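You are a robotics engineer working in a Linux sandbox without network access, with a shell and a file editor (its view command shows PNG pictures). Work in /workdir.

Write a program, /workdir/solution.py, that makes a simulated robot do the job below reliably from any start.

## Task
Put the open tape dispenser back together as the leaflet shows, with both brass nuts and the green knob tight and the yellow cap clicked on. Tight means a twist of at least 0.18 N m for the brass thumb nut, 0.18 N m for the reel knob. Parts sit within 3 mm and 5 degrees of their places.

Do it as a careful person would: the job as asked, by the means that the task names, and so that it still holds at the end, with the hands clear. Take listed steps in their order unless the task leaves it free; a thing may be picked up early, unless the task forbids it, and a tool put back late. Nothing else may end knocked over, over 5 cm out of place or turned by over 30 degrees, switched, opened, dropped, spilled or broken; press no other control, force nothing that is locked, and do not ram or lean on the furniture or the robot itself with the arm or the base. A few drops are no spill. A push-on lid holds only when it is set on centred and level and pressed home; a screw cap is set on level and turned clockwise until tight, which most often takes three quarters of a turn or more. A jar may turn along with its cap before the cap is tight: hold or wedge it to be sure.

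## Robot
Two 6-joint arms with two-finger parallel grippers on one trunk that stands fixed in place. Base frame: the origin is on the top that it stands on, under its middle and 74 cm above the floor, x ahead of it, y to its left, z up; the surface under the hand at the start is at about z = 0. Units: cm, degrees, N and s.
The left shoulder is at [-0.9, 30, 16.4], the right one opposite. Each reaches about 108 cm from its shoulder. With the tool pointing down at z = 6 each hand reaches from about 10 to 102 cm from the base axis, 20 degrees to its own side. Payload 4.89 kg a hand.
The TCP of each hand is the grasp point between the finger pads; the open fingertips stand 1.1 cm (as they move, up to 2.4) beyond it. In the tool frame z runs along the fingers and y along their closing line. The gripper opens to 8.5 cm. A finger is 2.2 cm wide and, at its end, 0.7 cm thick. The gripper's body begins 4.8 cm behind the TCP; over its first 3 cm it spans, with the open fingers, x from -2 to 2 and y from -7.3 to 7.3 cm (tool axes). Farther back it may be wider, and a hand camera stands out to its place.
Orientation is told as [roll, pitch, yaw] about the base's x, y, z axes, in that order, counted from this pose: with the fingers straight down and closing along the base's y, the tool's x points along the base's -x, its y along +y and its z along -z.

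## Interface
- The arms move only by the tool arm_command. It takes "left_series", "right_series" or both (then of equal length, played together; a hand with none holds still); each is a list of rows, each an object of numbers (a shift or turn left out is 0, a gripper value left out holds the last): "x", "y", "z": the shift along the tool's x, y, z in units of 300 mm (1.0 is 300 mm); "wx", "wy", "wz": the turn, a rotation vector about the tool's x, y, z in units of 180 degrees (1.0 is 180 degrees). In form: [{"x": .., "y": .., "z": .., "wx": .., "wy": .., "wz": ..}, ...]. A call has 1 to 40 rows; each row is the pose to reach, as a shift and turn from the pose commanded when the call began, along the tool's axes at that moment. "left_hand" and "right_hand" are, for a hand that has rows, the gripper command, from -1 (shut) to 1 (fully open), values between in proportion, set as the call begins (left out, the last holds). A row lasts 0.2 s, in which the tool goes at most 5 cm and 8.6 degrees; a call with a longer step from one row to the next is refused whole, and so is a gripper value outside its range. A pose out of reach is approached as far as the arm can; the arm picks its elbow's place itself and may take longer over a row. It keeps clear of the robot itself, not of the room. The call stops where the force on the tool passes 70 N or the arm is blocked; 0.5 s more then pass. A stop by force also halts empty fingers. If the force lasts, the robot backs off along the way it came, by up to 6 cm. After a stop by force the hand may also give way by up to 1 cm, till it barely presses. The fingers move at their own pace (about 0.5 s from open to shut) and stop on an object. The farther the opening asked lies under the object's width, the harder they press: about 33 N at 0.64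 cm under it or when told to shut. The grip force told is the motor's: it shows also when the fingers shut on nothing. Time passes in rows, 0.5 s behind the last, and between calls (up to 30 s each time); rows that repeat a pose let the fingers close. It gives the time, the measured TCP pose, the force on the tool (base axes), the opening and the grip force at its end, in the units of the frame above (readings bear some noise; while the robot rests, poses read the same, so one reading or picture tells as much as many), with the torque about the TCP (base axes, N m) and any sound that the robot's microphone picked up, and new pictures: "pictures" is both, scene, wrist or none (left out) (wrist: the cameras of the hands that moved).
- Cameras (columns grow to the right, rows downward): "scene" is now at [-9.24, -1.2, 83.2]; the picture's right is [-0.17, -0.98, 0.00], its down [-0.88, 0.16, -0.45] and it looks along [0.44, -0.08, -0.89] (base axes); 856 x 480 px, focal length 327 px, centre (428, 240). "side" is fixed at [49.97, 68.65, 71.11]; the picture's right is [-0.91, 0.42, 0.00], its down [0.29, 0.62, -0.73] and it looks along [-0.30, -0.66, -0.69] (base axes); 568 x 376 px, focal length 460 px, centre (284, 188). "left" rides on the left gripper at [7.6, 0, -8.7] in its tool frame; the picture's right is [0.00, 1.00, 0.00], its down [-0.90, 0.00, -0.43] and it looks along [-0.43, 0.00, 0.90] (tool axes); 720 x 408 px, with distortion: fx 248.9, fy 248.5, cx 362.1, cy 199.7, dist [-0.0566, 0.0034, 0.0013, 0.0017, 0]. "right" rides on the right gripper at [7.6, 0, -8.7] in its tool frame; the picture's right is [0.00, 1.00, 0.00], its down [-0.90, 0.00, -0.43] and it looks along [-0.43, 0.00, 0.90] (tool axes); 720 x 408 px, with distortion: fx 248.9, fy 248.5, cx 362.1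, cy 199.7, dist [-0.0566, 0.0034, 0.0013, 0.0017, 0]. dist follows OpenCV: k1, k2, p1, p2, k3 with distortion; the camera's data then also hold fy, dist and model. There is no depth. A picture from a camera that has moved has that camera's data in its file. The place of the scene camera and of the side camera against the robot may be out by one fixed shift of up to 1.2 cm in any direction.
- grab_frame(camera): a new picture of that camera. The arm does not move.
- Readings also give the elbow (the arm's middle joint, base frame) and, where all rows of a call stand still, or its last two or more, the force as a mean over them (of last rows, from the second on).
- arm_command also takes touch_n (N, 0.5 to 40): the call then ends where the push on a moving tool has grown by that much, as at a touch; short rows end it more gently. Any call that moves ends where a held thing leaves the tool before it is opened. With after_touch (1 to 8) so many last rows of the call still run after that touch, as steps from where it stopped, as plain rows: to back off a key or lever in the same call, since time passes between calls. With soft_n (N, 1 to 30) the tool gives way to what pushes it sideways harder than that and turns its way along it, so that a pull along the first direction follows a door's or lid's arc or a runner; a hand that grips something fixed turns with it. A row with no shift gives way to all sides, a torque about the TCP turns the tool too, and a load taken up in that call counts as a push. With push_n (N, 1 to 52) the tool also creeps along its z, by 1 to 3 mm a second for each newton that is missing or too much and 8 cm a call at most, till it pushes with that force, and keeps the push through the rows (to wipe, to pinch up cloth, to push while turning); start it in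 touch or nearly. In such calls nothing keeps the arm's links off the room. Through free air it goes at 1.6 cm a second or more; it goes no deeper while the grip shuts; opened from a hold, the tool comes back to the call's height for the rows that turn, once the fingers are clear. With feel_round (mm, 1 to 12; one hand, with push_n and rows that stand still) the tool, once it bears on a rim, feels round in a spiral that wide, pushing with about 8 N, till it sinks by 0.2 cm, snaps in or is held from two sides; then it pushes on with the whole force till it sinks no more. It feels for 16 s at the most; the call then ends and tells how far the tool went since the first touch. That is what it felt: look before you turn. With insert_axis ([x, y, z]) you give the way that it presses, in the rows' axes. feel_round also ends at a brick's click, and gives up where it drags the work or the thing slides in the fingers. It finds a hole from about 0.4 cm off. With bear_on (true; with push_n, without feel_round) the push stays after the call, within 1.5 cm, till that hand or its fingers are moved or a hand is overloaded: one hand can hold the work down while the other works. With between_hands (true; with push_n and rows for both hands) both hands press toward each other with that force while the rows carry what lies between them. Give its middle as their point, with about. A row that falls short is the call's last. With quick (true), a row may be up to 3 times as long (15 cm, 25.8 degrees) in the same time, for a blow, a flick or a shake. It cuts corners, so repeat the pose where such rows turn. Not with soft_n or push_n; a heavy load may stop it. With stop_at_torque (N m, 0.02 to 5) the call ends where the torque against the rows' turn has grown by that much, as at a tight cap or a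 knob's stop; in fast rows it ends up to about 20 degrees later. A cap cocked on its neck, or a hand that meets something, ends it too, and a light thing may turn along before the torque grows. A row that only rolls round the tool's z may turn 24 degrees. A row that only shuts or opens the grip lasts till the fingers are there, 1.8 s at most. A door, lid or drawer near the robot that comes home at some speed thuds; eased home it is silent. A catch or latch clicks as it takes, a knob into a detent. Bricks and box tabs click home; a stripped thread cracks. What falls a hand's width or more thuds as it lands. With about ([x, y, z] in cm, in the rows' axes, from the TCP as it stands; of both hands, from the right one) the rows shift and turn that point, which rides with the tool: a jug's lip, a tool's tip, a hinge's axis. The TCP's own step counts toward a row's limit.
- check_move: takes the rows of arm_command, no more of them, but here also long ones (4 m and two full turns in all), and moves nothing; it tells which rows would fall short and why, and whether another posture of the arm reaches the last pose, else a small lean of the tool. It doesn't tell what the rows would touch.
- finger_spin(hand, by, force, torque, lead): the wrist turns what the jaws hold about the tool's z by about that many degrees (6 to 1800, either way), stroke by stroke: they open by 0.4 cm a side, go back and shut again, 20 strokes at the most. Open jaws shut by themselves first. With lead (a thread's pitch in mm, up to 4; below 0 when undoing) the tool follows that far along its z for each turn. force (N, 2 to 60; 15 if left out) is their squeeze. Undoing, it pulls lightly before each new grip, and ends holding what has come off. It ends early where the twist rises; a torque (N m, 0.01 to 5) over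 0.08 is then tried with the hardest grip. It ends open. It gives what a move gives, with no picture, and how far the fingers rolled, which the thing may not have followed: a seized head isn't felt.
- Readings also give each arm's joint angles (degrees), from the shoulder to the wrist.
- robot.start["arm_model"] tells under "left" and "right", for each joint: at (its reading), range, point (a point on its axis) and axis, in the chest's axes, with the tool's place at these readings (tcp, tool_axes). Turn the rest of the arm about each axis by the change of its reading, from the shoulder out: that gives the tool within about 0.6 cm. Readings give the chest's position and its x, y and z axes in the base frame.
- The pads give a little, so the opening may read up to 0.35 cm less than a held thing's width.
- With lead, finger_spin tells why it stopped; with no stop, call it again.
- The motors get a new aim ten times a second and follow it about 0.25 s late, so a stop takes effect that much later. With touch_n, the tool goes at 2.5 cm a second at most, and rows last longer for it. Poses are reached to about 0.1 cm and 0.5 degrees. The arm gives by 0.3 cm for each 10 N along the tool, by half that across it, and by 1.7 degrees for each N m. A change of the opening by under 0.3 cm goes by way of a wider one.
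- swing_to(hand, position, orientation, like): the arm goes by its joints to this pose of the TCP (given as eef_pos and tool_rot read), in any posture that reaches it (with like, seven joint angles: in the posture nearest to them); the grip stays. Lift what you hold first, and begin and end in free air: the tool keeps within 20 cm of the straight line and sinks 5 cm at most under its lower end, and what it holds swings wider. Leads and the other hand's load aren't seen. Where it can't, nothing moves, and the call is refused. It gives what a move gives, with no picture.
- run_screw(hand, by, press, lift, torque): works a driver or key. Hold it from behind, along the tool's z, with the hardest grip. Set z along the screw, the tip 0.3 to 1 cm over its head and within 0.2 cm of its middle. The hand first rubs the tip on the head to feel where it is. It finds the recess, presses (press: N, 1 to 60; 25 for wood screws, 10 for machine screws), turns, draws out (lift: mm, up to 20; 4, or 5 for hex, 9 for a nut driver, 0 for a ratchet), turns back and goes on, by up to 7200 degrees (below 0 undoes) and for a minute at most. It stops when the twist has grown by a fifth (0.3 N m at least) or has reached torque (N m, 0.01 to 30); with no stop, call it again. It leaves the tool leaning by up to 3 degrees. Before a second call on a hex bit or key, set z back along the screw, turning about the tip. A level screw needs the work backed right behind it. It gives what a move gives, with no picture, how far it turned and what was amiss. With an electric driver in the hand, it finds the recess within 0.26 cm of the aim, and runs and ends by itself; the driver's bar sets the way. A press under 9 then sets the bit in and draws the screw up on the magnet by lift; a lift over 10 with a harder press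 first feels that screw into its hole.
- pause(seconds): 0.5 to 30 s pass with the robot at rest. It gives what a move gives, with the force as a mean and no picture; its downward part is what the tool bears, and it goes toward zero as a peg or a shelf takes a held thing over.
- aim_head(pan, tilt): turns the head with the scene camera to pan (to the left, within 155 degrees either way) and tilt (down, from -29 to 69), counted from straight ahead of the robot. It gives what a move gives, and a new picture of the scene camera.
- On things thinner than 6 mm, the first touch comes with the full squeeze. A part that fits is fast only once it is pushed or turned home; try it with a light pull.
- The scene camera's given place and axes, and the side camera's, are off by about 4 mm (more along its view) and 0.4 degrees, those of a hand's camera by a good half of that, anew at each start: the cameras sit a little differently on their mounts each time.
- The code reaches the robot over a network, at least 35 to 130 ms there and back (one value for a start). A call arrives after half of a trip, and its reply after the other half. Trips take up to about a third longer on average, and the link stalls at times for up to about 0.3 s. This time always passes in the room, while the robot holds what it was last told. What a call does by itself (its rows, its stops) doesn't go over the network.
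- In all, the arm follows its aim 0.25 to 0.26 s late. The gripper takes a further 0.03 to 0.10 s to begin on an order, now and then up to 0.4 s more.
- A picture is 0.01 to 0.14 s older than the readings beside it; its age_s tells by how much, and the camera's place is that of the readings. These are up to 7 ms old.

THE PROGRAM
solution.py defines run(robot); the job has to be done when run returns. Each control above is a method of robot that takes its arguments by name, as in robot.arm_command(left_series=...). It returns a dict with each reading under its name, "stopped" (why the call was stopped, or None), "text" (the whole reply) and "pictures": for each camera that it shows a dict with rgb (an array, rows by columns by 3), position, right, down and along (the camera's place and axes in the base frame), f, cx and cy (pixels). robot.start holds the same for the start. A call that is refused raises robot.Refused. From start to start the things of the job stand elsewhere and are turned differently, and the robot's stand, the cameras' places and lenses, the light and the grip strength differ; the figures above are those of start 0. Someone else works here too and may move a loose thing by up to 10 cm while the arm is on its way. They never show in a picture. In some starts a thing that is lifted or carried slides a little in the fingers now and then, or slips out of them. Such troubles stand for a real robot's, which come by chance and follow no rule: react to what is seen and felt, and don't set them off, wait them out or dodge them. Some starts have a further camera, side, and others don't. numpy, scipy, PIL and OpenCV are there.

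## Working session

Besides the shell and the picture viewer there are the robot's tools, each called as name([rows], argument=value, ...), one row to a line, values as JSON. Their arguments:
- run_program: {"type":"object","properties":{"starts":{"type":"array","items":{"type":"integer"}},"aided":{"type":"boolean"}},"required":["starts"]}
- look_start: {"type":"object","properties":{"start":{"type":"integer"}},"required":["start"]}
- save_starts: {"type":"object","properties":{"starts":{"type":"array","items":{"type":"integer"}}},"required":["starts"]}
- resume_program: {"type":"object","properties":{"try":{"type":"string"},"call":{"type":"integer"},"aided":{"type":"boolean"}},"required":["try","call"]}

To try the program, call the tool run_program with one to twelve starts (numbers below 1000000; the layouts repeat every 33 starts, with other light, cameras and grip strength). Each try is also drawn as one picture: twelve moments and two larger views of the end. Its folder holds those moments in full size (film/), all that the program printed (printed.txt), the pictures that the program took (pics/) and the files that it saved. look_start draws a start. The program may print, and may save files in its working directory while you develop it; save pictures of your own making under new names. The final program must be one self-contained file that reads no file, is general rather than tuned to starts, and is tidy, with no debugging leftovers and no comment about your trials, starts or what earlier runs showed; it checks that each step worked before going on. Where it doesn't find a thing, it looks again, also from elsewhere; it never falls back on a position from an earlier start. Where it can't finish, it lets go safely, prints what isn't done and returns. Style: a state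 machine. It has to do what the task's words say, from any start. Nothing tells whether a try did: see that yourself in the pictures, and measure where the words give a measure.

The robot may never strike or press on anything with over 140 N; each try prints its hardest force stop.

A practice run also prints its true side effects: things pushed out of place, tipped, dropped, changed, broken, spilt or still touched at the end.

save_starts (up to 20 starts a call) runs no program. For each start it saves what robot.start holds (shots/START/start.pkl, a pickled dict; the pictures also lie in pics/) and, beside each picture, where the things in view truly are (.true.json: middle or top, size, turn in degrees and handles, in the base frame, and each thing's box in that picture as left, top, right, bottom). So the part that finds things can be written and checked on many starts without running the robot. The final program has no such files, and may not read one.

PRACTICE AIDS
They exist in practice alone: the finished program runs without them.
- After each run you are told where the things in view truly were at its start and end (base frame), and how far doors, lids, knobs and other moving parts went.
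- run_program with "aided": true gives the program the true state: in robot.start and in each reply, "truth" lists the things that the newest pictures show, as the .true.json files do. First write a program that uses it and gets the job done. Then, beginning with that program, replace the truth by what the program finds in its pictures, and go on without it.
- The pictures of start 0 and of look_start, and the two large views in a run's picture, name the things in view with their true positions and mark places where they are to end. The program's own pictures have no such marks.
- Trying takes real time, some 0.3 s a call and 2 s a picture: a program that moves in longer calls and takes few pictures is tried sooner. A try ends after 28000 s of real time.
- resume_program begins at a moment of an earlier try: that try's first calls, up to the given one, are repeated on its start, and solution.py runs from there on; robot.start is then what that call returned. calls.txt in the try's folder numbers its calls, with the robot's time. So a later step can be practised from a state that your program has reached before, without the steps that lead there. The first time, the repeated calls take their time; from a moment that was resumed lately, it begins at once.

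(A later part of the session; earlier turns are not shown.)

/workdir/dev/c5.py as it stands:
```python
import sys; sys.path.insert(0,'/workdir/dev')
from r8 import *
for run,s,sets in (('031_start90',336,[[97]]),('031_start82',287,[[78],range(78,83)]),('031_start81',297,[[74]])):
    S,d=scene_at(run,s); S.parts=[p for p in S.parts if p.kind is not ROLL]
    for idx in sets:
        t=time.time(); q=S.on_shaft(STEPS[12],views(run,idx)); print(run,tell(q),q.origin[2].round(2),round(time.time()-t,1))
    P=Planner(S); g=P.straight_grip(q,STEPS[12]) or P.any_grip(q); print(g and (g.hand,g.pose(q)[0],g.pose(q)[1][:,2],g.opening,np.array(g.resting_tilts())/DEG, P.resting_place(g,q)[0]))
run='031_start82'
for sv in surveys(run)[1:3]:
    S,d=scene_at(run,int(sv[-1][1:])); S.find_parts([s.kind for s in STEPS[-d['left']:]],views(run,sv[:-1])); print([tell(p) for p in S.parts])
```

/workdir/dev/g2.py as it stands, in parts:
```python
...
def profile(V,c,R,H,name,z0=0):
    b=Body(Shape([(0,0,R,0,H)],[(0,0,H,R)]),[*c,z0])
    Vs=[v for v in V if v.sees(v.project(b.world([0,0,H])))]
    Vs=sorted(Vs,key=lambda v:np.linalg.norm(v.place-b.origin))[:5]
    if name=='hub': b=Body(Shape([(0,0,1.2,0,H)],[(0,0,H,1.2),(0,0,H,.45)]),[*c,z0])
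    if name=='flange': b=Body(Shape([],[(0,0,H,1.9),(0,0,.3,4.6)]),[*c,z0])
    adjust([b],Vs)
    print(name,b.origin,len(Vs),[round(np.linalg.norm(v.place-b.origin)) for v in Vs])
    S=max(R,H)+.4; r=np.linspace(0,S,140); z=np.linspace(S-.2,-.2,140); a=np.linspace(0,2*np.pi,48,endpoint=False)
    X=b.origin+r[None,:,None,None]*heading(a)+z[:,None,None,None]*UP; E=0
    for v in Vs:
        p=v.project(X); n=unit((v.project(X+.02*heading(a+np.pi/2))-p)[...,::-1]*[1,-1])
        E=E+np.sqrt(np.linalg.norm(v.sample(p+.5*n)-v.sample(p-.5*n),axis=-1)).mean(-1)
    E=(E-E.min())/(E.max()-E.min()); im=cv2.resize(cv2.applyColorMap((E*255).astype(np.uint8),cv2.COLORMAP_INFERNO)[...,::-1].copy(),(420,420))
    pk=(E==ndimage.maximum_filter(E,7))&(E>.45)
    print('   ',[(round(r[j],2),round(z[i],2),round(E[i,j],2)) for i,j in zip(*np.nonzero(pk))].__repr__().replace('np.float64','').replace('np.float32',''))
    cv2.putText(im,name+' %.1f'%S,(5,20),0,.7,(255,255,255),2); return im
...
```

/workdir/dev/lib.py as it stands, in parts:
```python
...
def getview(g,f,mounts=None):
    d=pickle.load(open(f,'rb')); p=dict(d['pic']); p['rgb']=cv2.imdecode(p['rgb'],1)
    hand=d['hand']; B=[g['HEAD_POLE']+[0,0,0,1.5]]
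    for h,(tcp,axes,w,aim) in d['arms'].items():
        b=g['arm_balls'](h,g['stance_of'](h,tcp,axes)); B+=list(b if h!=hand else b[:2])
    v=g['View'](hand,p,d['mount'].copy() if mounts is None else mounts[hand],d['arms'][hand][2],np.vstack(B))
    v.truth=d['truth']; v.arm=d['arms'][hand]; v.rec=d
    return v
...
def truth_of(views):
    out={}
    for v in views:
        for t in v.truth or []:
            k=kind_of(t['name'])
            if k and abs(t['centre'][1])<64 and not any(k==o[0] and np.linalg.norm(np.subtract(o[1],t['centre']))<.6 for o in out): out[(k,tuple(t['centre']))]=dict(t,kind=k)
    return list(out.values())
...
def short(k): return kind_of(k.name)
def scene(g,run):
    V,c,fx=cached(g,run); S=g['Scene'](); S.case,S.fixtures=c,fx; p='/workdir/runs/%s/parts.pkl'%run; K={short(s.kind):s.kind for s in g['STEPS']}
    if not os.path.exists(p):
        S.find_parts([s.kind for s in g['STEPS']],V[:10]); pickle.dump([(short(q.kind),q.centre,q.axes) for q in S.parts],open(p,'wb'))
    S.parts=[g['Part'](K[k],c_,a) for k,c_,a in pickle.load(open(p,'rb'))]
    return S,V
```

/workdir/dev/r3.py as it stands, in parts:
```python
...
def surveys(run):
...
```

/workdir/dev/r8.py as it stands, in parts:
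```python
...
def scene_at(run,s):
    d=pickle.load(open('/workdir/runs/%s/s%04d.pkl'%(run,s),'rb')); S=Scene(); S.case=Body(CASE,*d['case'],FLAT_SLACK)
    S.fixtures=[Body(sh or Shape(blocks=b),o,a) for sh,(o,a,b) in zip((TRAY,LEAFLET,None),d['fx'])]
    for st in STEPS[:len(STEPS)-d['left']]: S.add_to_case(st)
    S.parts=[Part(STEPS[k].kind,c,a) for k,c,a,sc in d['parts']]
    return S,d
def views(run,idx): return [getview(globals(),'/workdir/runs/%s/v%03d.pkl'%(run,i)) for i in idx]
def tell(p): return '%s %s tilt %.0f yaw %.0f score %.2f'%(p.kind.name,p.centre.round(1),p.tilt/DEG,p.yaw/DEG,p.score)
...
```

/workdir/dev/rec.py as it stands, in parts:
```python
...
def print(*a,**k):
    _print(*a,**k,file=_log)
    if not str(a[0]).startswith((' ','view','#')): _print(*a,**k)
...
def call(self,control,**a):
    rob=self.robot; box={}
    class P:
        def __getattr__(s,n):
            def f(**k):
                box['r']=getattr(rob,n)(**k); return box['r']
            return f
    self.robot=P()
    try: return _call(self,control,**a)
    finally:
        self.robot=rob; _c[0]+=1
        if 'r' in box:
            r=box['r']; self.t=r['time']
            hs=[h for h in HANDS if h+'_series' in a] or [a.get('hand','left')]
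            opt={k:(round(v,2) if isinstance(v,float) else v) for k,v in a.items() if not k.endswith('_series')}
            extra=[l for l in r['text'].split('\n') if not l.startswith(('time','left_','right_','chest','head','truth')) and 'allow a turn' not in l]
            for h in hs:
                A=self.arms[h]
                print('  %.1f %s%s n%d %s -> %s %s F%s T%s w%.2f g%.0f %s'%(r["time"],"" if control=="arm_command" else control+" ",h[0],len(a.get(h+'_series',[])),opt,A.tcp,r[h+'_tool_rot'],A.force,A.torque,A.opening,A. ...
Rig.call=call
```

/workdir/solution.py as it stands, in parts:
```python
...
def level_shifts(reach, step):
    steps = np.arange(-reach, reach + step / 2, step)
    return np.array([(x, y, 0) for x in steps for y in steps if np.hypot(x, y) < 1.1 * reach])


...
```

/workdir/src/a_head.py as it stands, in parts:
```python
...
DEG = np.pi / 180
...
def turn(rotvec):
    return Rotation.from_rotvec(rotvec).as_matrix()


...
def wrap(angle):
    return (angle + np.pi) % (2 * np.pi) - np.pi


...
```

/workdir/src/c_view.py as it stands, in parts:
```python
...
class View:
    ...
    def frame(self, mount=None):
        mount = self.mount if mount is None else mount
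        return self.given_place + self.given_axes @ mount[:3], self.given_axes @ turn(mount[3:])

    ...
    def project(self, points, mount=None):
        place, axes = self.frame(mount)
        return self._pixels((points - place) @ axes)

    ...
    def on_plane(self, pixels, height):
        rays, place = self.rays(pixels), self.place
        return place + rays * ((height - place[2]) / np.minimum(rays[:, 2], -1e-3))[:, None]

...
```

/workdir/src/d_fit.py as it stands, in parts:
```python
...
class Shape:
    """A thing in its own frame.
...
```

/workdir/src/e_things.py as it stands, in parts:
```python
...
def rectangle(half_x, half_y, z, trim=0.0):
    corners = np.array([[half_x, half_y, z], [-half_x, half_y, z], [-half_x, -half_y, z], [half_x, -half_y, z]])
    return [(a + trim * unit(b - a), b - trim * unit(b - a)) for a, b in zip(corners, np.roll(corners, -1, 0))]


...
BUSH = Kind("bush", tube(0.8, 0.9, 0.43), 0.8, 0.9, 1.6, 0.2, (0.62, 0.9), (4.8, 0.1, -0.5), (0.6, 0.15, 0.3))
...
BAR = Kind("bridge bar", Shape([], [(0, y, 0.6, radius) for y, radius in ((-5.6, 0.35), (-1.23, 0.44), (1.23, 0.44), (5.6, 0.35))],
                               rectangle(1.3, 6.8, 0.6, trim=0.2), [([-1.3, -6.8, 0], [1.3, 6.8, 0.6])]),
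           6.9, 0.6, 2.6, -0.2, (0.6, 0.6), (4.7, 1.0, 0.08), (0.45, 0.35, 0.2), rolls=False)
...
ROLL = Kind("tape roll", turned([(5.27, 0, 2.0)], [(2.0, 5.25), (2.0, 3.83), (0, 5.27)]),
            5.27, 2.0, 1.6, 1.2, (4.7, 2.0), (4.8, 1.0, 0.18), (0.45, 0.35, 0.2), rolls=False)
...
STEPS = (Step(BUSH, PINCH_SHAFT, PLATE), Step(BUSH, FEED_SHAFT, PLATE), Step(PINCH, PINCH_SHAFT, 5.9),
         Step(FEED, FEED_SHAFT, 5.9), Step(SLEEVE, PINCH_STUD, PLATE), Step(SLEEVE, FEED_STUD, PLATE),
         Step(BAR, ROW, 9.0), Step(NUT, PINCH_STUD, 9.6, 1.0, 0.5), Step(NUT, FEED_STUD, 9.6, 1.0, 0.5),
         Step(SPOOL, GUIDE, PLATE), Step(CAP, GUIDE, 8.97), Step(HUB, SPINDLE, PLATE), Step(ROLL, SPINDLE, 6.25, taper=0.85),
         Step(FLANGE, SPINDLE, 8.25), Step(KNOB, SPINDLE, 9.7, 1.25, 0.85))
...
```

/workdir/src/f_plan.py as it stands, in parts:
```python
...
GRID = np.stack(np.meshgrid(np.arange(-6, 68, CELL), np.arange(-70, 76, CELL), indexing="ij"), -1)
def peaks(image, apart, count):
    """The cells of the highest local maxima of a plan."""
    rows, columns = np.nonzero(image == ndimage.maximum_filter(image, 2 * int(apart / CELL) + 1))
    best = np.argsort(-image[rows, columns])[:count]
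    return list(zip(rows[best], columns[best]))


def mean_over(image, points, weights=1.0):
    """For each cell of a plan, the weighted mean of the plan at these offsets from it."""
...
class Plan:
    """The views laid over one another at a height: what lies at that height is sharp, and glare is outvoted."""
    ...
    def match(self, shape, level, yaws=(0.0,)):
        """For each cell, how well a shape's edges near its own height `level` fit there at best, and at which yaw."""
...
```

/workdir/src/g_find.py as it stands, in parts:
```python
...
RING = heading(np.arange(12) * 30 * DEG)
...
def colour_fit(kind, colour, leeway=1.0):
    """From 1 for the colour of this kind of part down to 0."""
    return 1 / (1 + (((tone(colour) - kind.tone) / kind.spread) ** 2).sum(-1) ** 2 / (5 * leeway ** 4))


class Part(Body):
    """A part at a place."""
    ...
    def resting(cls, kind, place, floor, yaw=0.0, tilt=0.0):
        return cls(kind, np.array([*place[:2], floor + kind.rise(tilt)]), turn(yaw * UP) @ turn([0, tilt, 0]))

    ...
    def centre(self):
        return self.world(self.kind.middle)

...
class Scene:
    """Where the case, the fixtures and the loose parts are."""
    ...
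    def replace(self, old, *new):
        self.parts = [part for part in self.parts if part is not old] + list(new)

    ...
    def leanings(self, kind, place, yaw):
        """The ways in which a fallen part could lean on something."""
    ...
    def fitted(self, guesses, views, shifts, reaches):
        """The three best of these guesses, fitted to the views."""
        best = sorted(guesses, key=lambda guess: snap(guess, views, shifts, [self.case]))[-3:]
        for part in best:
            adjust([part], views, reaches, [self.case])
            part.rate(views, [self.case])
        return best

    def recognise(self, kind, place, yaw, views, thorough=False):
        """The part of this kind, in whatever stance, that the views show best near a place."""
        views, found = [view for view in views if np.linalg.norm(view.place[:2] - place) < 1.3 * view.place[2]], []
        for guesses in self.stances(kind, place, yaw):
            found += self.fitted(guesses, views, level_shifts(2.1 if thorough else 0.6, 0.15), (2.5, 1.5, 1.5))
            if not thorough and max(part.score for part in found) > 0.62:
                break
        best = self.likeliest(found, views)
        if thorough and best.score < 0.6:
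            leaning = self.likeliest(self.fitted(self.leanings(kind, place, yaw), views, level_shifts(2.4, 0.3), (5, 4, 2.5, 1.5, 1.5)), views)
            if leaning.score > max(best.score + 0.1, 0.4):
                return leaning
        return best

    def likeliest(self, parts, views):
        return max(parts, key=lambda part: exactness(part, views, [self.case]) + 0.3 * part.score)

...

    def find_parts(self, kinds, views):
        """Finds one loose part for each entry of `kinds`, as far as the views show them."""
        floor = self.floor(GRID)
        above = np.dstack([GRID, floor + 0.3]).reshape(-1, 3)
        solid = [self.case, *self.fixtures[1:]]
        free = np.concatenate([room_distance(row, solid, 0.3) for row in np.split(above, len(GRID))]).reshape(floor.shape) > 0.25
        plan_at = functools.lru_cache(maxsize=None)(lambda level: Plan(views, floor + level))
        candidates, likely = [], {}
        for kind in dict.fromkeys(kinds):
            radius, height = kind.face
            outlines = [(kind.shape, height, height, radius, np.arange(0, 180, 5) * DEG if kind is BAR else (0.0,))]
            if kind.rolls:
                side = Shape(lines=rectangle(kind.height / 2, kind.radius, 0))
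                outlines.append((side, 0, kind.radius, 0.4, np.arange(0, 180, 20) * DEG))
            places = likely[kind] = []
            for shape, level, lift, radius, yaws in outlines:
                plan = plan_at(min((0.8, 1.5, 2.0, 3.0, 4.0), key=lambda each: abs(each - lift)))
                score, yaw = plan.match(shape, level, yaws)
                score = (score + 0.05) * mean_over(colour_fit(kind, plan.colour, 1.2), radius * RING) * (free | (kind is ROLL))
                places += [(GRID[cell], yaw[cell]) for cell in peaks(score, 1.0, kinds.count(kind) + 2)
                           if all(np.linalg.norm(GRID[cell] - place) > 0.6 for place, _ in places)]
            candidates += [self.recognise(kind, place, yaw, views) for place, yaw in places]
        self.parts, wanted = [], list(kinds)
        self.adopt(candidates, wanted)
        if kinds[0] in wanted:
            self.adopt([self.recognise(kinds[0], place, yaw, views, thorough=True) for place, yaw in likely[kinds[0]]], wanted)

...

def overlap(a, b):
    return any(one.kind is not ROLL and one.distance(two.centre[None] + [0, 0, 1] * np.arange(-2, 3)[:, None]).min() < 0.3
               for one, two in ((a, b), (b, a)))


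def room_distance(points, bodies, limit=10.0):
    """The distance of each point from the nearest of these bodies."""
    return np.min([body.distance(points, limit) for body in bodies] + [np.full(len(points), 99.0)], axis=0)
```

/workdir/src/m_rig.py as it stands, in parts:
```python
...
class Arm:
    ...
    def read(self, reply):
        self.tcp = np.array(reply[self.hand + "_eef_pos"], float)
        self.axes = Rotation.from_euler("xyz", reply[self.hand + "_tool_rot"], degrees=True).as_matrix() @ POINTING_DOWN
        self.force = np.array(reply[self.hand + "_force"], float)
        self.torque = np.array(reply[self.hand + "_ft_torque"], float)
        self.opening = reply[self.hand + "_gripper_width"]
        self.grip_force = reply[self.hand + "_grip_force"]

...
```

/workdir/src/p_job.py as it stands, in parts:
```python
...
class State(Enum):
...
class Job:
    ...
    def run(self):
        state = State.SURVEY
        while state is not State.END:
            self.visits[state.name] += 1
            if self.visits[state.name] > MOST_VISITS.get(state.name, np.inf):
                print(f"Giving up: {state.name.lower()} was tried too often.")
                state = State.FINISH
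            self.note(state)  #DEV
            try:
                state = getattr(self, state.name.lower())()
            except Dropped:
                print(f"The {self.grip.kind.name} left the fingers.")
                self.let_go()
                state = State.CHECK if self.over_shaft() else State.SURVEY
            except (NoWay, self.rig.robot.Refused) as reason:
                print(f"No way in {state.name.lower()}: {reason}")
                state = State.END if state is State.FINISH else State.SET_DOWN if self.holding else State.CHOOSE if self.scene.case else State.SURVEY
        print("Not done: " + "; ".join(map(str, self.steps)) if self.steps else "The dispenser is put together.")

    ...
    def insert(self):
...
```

View /workdir/pics/a.png

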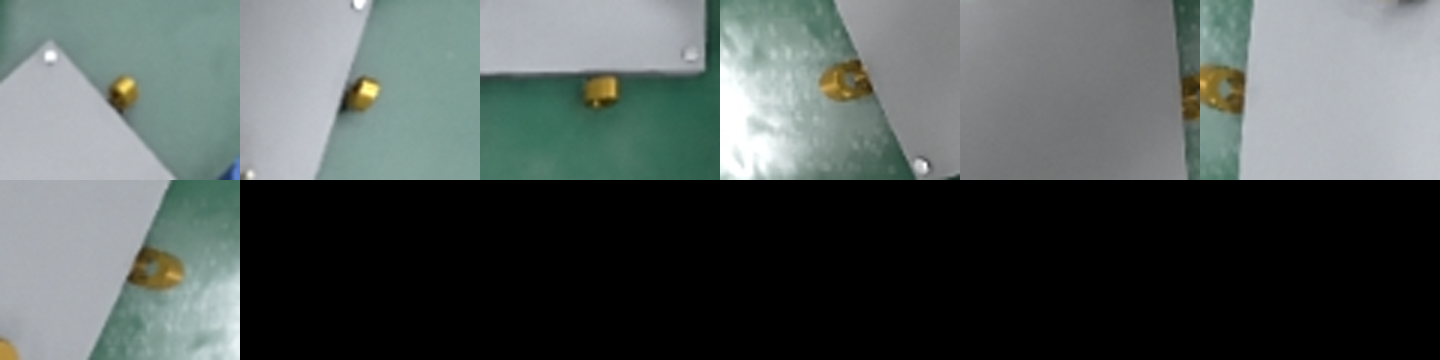

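```bash
cd /workdir && cat > dev/c7.py <<'E'
import sys,re; sys.path.insert(0,'/workdir/dev')
from r8 import *
run='031_start80'; c=np.array([23.8,40.4])
A=Scene.adopt
def adopt(s,C,w):
    print('  near',[tell(p) for p in C if np.linalg.norm(p.centre[:2]-c)<2]); print('  bush',[(p.centre[:2].round(0).tolist(),round(float(p.score),2)) for p in C if p.kind is BUSH]); A(s,C,w)
Scene.adopt=adopt
for sv in surveys(run)[:3]:
    S,d=scene_at(run,int(sv[-1][1:])); t=time.time(); S.find_parts([s.kind for s in STEPS[-d['left']:]],views(run,sv[:-1][:10])); print([tell(p) for p in S.parts if p.kind is BUSH],round(time.time()-t))
E
python dev/c7.py | cut -c1-330
```

```text
  near ['thumb nut [23.7 40.3  1.2] tilt 90 yaw -88 score 0.11', 'cap [23.8 40.4  0.8] tilt 180 yaw -0 score 0.26']
  bush [([28.0, 20.0], 0.19), ([29.0, 33.0], 0.2), ([39.0, 39.0], 0.58), ([38.0, -33.0], 0.4), ([29.0, 32.0], 0.23), ([28.0, 21.0], 0.24)]
  near []
  bush [([28.0, 21.0], 0.23), ([30.0, 33.0], 0.26), ([39.0, 39.0], 0.58), ([38.0, -33.0], 0.52), ([29.0, 32.0], 0.23), ([28.0, 21.0], 0.24)]
['bush [38.5 38.6  1.2] tilt 0 yaw -0 score 0.58'] 13
  near ['thumb nut [24.3 40.2  1.2] tilt 90 yaw -116 score 0.15']
  bush [([29.0, 33.0], 0.29), ([27.0, 20.0], 0.21), ([38.0, -33.0], 0.52), ([28.0, 21.0], 0.28), ([29.0, 32.0], 0.19)]
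  near []
  bush [([30.0, 33.0], 0.28), ([28.0, 21.0], 0.28), ([38.0, -33.0], 0.67), ([28.0, 21.0], 0.28), ([30.0, 33.0], 0.28)]
[] 11
  near ['thumb nut [24.3 40.1  1.2] tilt 90 yaw 52 score 0.16']
  bush [([38.0, -33.0], 0.51), ([29.0, 34.0], 0.28), ([28.0, 20.0], 0.27), ([30.0, 33.0], 0.24), ([28.0, 21.0], 0.25)]
  near []
  bush [([38.0, -33.0], 0.66), ([30.0, 33.0], 0.26), ([28.0, 21.0], 0.26), ([29.0, 34.0], 0.28), ([28.0, 21.0], 0.25)]
[] 12
```

```bash
cd /workdir && python - <<'E'
p='src/g_find.py'; s=open(p).read()
a=s.index('    def find_parts('); b=s.index('    def adopt(')
s=s[:a]+'''    def find_parts(self, kinds, views):
        """Finds one loose part for each entry of `kinds`, as far as the views show them; it tries hardest for the first."""
        floor = self.floor(GRID)
        above = np.dstack([GRID, floor + 0.3]).reshape(-1, 3)
        solid = [self.case, *self.fixtures[1:]]
        free = np.concatenate([room_distance(row, solid, 0.3) for row in np.split(above, len(GRID))]).reshape(floor.shape) > 0.25
        plan_at = functools.lru_cache(maxsize=None)(lambda level: Plan(views, floor + level))
        likely = {kind: likely_places(kind, plan_at, free | (kind is ROLL)) for kind in dict.fromkeys(kinds)}
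        self.parts, wanted, first = [], list(kinds), kinds[0]
        self.adopt([self.recognise(kind, place, yaw, views) for kind, places in likely.items()
                    for rank, place, yaw in places if rank < kinds.count(kind) + 2], wanted)
        if first in wanted:
            unclaimed = [(place, yaw) for _, place, yaw in likely[first]
                         if not any(overlap(Part.resting(first, place, 0, yaw), part) for part in self.parts)]
            self.adopt([self.recognise(first, place, yaw, views, thorough=True) for place, yaw in unclaimed[:6]], wanted)

'''+s[b:]
s=s.replace('''def overlap(a, b):''','''def likely_places(kind, plan_at, free):
    """The rank, place and yaw of each spot at which the plans look like this kind of part, standing or lying."""
    radius, height = kind.face
    outlines = [(kind.shape, height, height, radius, np.arange(0, 180, 5) * DEG if kind is BAR else (0.0,))]
    if kind.rolls:
        outlines.append((Shape(lines=rectangle(kind.height / 2, kind.radius, 0)), 0, kind.radius, 0.4, np.arange(0, 180, 20) * DEG))
    if kind is BAR:
        outlines.append((Shape(lines=rectangle(kind.height / 2, kind.radius, 0)), 0, kind.width, 0.2, np.arange(0, 180, 5) * DEG))
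    spots, places = [], []
    for shape, level, lift, radius, yaws in outlines:
        plan = plan_at(min((0.8, 1.5, 2.0, 3.0, 4.0), key=lambda each: abs(each - lift)))
        score, yaw = plan.match(shape, level, yaws)
        score = (score + 0.05) * mean_over(colour_fit(kind, plan.colour, 1.2), radius * RING) * free
        spots += [(rank, GRID[cell], yaw[cell]) for rank, cell in enumerate(peaks(score, 1.0, 10))]
    for rank, place, yaw in sorted(spots, key=lambda spot: spot[0]):
        if all(np.linalg.norm(place - earlier) > 0.6 for _, earlier, _ in places):
            places.append((rank, place, yaw))
    return places


def overlap(a, b):''')
open(p,'w').write(s)
E
python dev/c7.py | grep -v "^  " | cut -c1-330; python dev/r8.py | sed 's/np.float64//g;s/array//g' | cut -c1-200
```

```text
['bush [38.5 38.6  1.2] tilt 0 yaw -0 score 0.58', 'bush [23.8 40.2  0.9] tilt 32 yaw 90 score 0.47'] 12
['bush [23.9 40.4  0.8] tilt 90 yaw 90 score 0.46'] 12
['bush [23.9 40.4  0.8] tilt 90 yaw 87 score 0.44'] 13
bridge bar [ 29.6 -17.1   0.9] tilt 31 yaw 118 score 0.92 0
('right', ([ 27.166, -18.375,   2.55 ]), ([ 0., -0., -1.]), (4.000000000000001))
bridge bar [ 29.6 -17.    1.3] tilt 89 yaw -62 score 0.68 0
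('right', ([ 29.586, -17.014,   2.714]), ([ 0., -0., -1.]), (2.0))
['bridge bar [ 29.5 -16.9   0.3] tilt 0 yaw 119 score 0.52'] 9 9 8
['bridge bar [ 29.4 -17.1   1.1] tilt 65 yaw 118 score 0.70'] 9 9 8
['bridge bar [ 29.5 -16.9   1.2] tilt 96 yaw -62 score 0.76'] 9 9 9
```

```bash
cd /workdir && cat src/a_head.py src/c_view.py; grep -n "\.force\b\|\.torque\b\|grip_force\|pace\b" src/*.py | cut -c1-140; awk 'length>140{print FILENAME": "FNR" "length}' src/*.py
```

```text
"""Reassembles the open tape dispenser with two arms and their hand cameras.

Lengths are in cm, forces in N, and angles in radians unless a name says degrees.
"""
import contextlib
import copy
import functools
import itertools
import re
from collections import Counter
from dataclasses import dataclass
from enum import Enum, auto

import cv2
import numpy as np
from scipy import ndimage
from scipy.spatial.distance import cdist
from scipy.spatial.transform import Rotation

UP = np.array([0.0, 0.0, 1.0])
DEG = np.pi / 180


def unit(v):
    return v / np.maximum(np.linalg.norm(v, axis=-1, keepdims=True), 1e-9)


def turn(rotvec):
    return Rotation.from_rotvec(rotvec).as_matrix()


def angle_between(a, b):
    return Rotation.from_matrix(a.T @ b).magnitude()


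def wrap(angle):
    return (angle + np.pi) % (2 * np.pi) - np.pi


def heading(angle):
    return np.array([np.cos(angle), np.sin(angle), 0 * angle]).T


# ---------------------------------------------------------------- pictures

def edge_directions(colour):
    """For each pixel the doubled angle of its edge's normal, as a vector that is longer where it is distinct."""
    across, down = (cv2.Sobel(colour, cv2.CV_32F, *order, scale=1 / 8) for order in ((1, 0), (0, 1)))
    doubled = np.stack([(across ** 2 - down ** 2).sum(2), 2 * (across * down).sum(2)], -1)
    floor = 5.0 ** 2 + (0.03 * colour.sum(2)) ** 2 / 3
    return doubled / ((across ** 2 + down ** 2).sum(2) + floor)[..., None]


def doubled_angle(normals):
    return np.stack([normals[..., 0] ** 2 - normals[..., 1] ** 2, 2 * normals[..., 0] * normals[..., 1]], -1)


class View:
    """One picture of a hand camera. `mount` is that camera's shared correction: shift and turn."""

    def __init__(self, hand, picture, mount, opening, robot_balls):
        self.hand, self.mount, self.rgb = hand, mount, picture["rgb"]
        self.given_place = np.array(picture["position"], float)
        axes = np.stack([picture["right"], picture["down"], picture["along"]], 1)
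        self.given_axes = Rotation.from_matrix(axes).as_matrix()
        self.focal = np.array([picture["f"], picture.get("fy", picture["f"])])
        self.centre = np.array([picture["cx"], picture["cy"]])
        self.dist = np.array(picture.get("dist", np.zeros(5)))
        self.size = np.array(self.rgb.shape[1::-1])
        self.colour = cv2.GaussianBlur(self.rgb.astype(np.float32), (0, 0), 0.6)
        self.clear = self._unblocked(opening, robot_balls)
        self.grain = edge_directions(self.colour) * self.clear[..., None]

    def unmasked(self):
        """The same view with nothing left out, for what lies between the fingers."""
        whole = copy.copy(self)
        whole.clear, whole.grain = np.ones_like(self.clear), edge_directions(self.colour)
        whole.clear[[0, -1]] = whole.clear[:, [0, -1]] = False
        return whole

    def frame(self, mount=None):
        mount = self.mount if mount is None else mount
        return self.given_place + self.given_axes @ mount[:3], self.given_axes @ turn(mount[3:])

    @property
    def place(self):
        return self.frame()[0]

    def _pixels(self, local):
        depth = np.maximum(local[..., 2], 0.5)
        x, y = local[..., 0] / depth, local[..., 1] / depth
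        k1, k2, p1, p2, k3 = self.dist
        r2 = np.minimum(x * x + y * y, 6.0)
        radial = 1 + r2 * (k1 + r2 * (k2 + r2 * k3))
        bent = np.stack([x * radial + 2 * p1 * x * y + p2 * (r2 + 2 * x * x),
                         y * radial + 2 * p2 * x * y + p1 * (r2 + 2 * y * y)], -1)
        return np.where(local[..., 2:] > 0.5, bent * self.focal + self.centre, -1000.0)

    def project(self, points, mount=None):
        place, axes = self.frame(mount)
        return self._pixels((points - place) @ axes)

    def rays(self, pixels):
        matrix = np.array([[self.focal[0], 0, self.centre[0]], [0, self.focal[1], self.centre[1]], [0, 0, 1]])
        flat = cv2.undistortPointsIter(np.array(pixels, float).reshape(-1, 1, 2), matrix, self.dist, None, None,
                                       (cv2.TERM_CRITERIA_COUNT, 20, 0))[:, 0]
        return unit(np.column_stack([flat, np.ones(len(flat))])) @ self.frame()[1].T

    def on_plane(self, pixels, height):
        rays, place = self.rays(pixels), self.place
        return place + rays * ((height - place[2]) / np.minimum(rays[:, 2], -1e-3))[:, None]

    def _unblocked(self, opening, robot_balls):
        """Mask of the pixels that neither the gripper nor an arm covers."""
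        blocked = np.zeros(self.rgb.shape[:2], np.uint8)
        to_camera = np.array([[0, 1, 0], [-0.903, 0, -0.43], [-0.43, 0, 0.903]])
        corners = np.indices((2, 2, 2)).reshape(3, -1).T
        for low, high in gripper_boxes(opening)[:-2]:
            low[2] = max(low[2], -9.0)
            local = (low + corners * (high - low) - CAMERA_PLACE) @ to_camera.T
            cv2.fillConvexPoly(blocked, cv2.convexHull(self._pixels(local).astype(np.int32)), 1)
        blocked = cv2.dilate(blocked, np.ones((13, 13), np.uint8))
        coarse = np.stack(np.meshgrid(np.arange(2, self.size[0], 4), np.arange(2, self.size[1], 4)), -1)
        offsets = robot_balls[:, :3] - self.given_place
        along = self.rays(coarse) @ offsets.T
        hit = ((along > 0) & ((offsets ** 2).sum(1) - along ** 2 < (robot_balls[:, 3] + 0.3) ** 2)).any(1)
        blocked |= cv2.resize(hit.reshape(coarse.shape[:2]).astype(np.uint8), tuple(self.size))
        blocked[:3] = blocked[-3:] = blocked[:, :3] = blocked[:, -3:] = 1
        return blocked == 0

    def sees(self, pixels):
        column, row = np.moveaxis(np.clip(np.rint(pixels), 0, self.size - 1).astype(int), -1, 0)
        return self.clear[row, column]

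    def sample(self, pixels, image=None):
        """Interpolated values of an image (the colours, if none is given) at these pixels."""
        image = self.colour if image is None else image
        flat = pixels.astype(np.float32).reshape(-1, 2)
        padded = np.vstack([flat, np.zeros((-len(flat) % 256, 2), np.float32)]).reshape(-1, 256, 2)
        values = cv2.remap(image, padded, None, cv2.INTER_LINEAR, borderMode=cv2.BORDER_REPLICATE)
        return values.reshape(-1, *image.shape[2:])[:len(flat)].reshape(*pixels.shape[:-1], *image.shape[2:])


src/d_fit.py:21:            angles = np.linspace(0, 2 * np.pi, int(np.clip(2 * np.pi * radius / spacing, 12, 48)), endpoint=False)
src/d_fit.py:155:        for scale in np.geomspace(reach, max(reach / 5, 0.35), 4):
src/m_rig.py:21:        self.force = np.array(reply[self.hand + "_force"], float)
src/m_rig.py:22:        self.torque = np.array(reply[self.hand + "_ft_torque"], float)
src/m_rig.py:24:        self.grip_force = reply[self.hand + "_grip_force"]
src/m_rig.py:47:def sweep(start, end, hand, pace=1.0):
src/m_rig.py:49:    shares = np.linspace(0, 1, 13)
src/m_rig.py:52:                              for a, b in zip(poses, poses[1:])]) / pace
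src/m_rig.py:53:    marks = np.linspace(0, effort[-1], int(np.ceil(effort[-1])) + 1)[1:]
src/o_plan.py:23:        grid = np.stack(np.meshgrid(*map(np.linspace, low, high, counts)), -1)
src/o_plan.py:114:        line = part.world(np.linspace(low, high, 21)[:, None] * UP) + (kind is ROLL) * ROLL_WALL * axes[:, 1]
src/g_find.py: 202 143
src/p_job.py: 61 149
```

```bash
cd /workdir && cat > dev/c8.py <<'E'
import sys,re,glob; sys.path.insert(0,'/workdir/dev')
from r8 import *
import lib
from multiprocessing import Pool
cv2.setNumThreads(1)
def one(run):
    sv=surveys(run)[0]; S,d=scene_at(run,int(sv[-1][1:]))
    V=[getview(globals(),'/workdir/runs/%s/v%03d.pkl'%(run,i),d['mounts']) for i in sv[:10]]; T=[t for t in lib.truth_of(V) if t['kind']!='case']
    S.find_parts([s.kind for s in STEPS],V)
    miss=[(t['kind'],t['centre']) for t in T if not any(lib.short(p.kind)==t['kind'] and np.linalg.norm(p.centre-t['centre'])<0.8 for p in S.parts)]
    return run,len(T),len(S.parts),miss
for o in Pool(2).map(one,sorted(r.split('/')[-1] for r in glob.glob('/workdir/runs/03[01]_*'))):
    if o[3] or o[2]!=15: print(o)
E
time OMP_NUM_THREADS=1 python dev/c8.py
```

```text
('031_start93', 15, 15, [('feed', [28.1, -7.9, 1.5])])
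real	1m48.607s
user	3m18.387s
sys	0m1.954s
```

```bash
cd /workdir && python - <<'E'
def sub(p,*pairs):
    s=open(p).read()
    for a,b in pairs:
        assert a in s,(p,a); s=s.replace(a,b)
    open(p,'w').write(s)
sub('src/a_head.py',('''def wrap(angle):
    return (angle + np.pi) % (2 * np.pi) - np.pi


''',''))
sub('src/c_view.py',('''    def on_plane(self, pixels, height):
        rays, place = self.rays(pixels), self.place
        return place + rays * ((height - place[2]) / np.minimum(rays[:, 2], -1e-3))[:, None]

''',''),('''    def frame(self, mount=None):
        mount = self.mount if mount is None else mount
        return self.given_place + self.given_axes @ mount[:3], self.given_axes @ turn(mount[3:])''','''    def frame(self):
        return self.given_place + self.given_axes @ self.mount[:3], self.given_axes @ turn(self.mount[3:])'''),
('''    def project(self, points, mount=None):
        place, axes = self.frame(mount)''','''    def project(self, points):
        place, axes = self.frame()'''))
sub('src/m_rig.py',('''        self.force = np.array(reply[self.hand + "_force"], float)
        self.torque = np.array(reply[self.hand + "_ft_torque"], float)
''',''),('''        self.grip_force = reply[self.hand + "_grip_force"]
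''',''),('hand, pace=1.0','hand'),(']) / pace','])'))
sub('dev/rec.py',("A.force,A.torque,A.opening,A.grip_force","np.array(r[h+'_force']),np.array(r[h+'_ft_torque']),A.opening,r[h+'_grip_force']"))
sub('src/g_find.py',('''            leaning = self.likeliest(self.fitted(self.leanings(kind, place, yaw), views, level_shifts(2.4, 0.3), (5, 4, 2.5, 1.5, 1.5)), views)
''','''            fits = self.fitted(self.leanings(kind, place, yaw), views, level_shifts(2.4, 0.3), (5, 4, 2.5, 1.5, 1.5))
            leaning = self.likeliest(fits, views)
'''))
sub('src/p_job.py',('''                state = State.END if state is State.FINISH else State.SET_DOWN if self.holding else State.CHOOSE if self.scene.case else State.SURVEY
''','''                if state is State.FINISH:
                    break
                state = State.SET_DOWN if self.holding else State.CHOOSE if self.scene.case else State.SURVEY
'''))
E
cat > dev/final.sh <<'E'
#!/bin/bash
cd /workdir; cat src/[a-z]_*.py | grep -v "#DEV" > solution.py; python3 -m py_compile solution.py && wc -l solution.py; python dev/names.py | grep -v "unused local"; grep -n "note(\|DEV\|open(\|pickle\|truth" solution.py
E
chmod +x dev/final.sh; dev/final.sh; rm -rf dev/src_032; cp -r src dev/src_032; python dev/c5.py | head -1
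```

```text
1698 solution.py
undefined []
unused ['_', 'run']
031_start90 tape roll [34.8 -2.7  7.8] tilt 7 yaw 120 score 0.89 6.81 0.2
```

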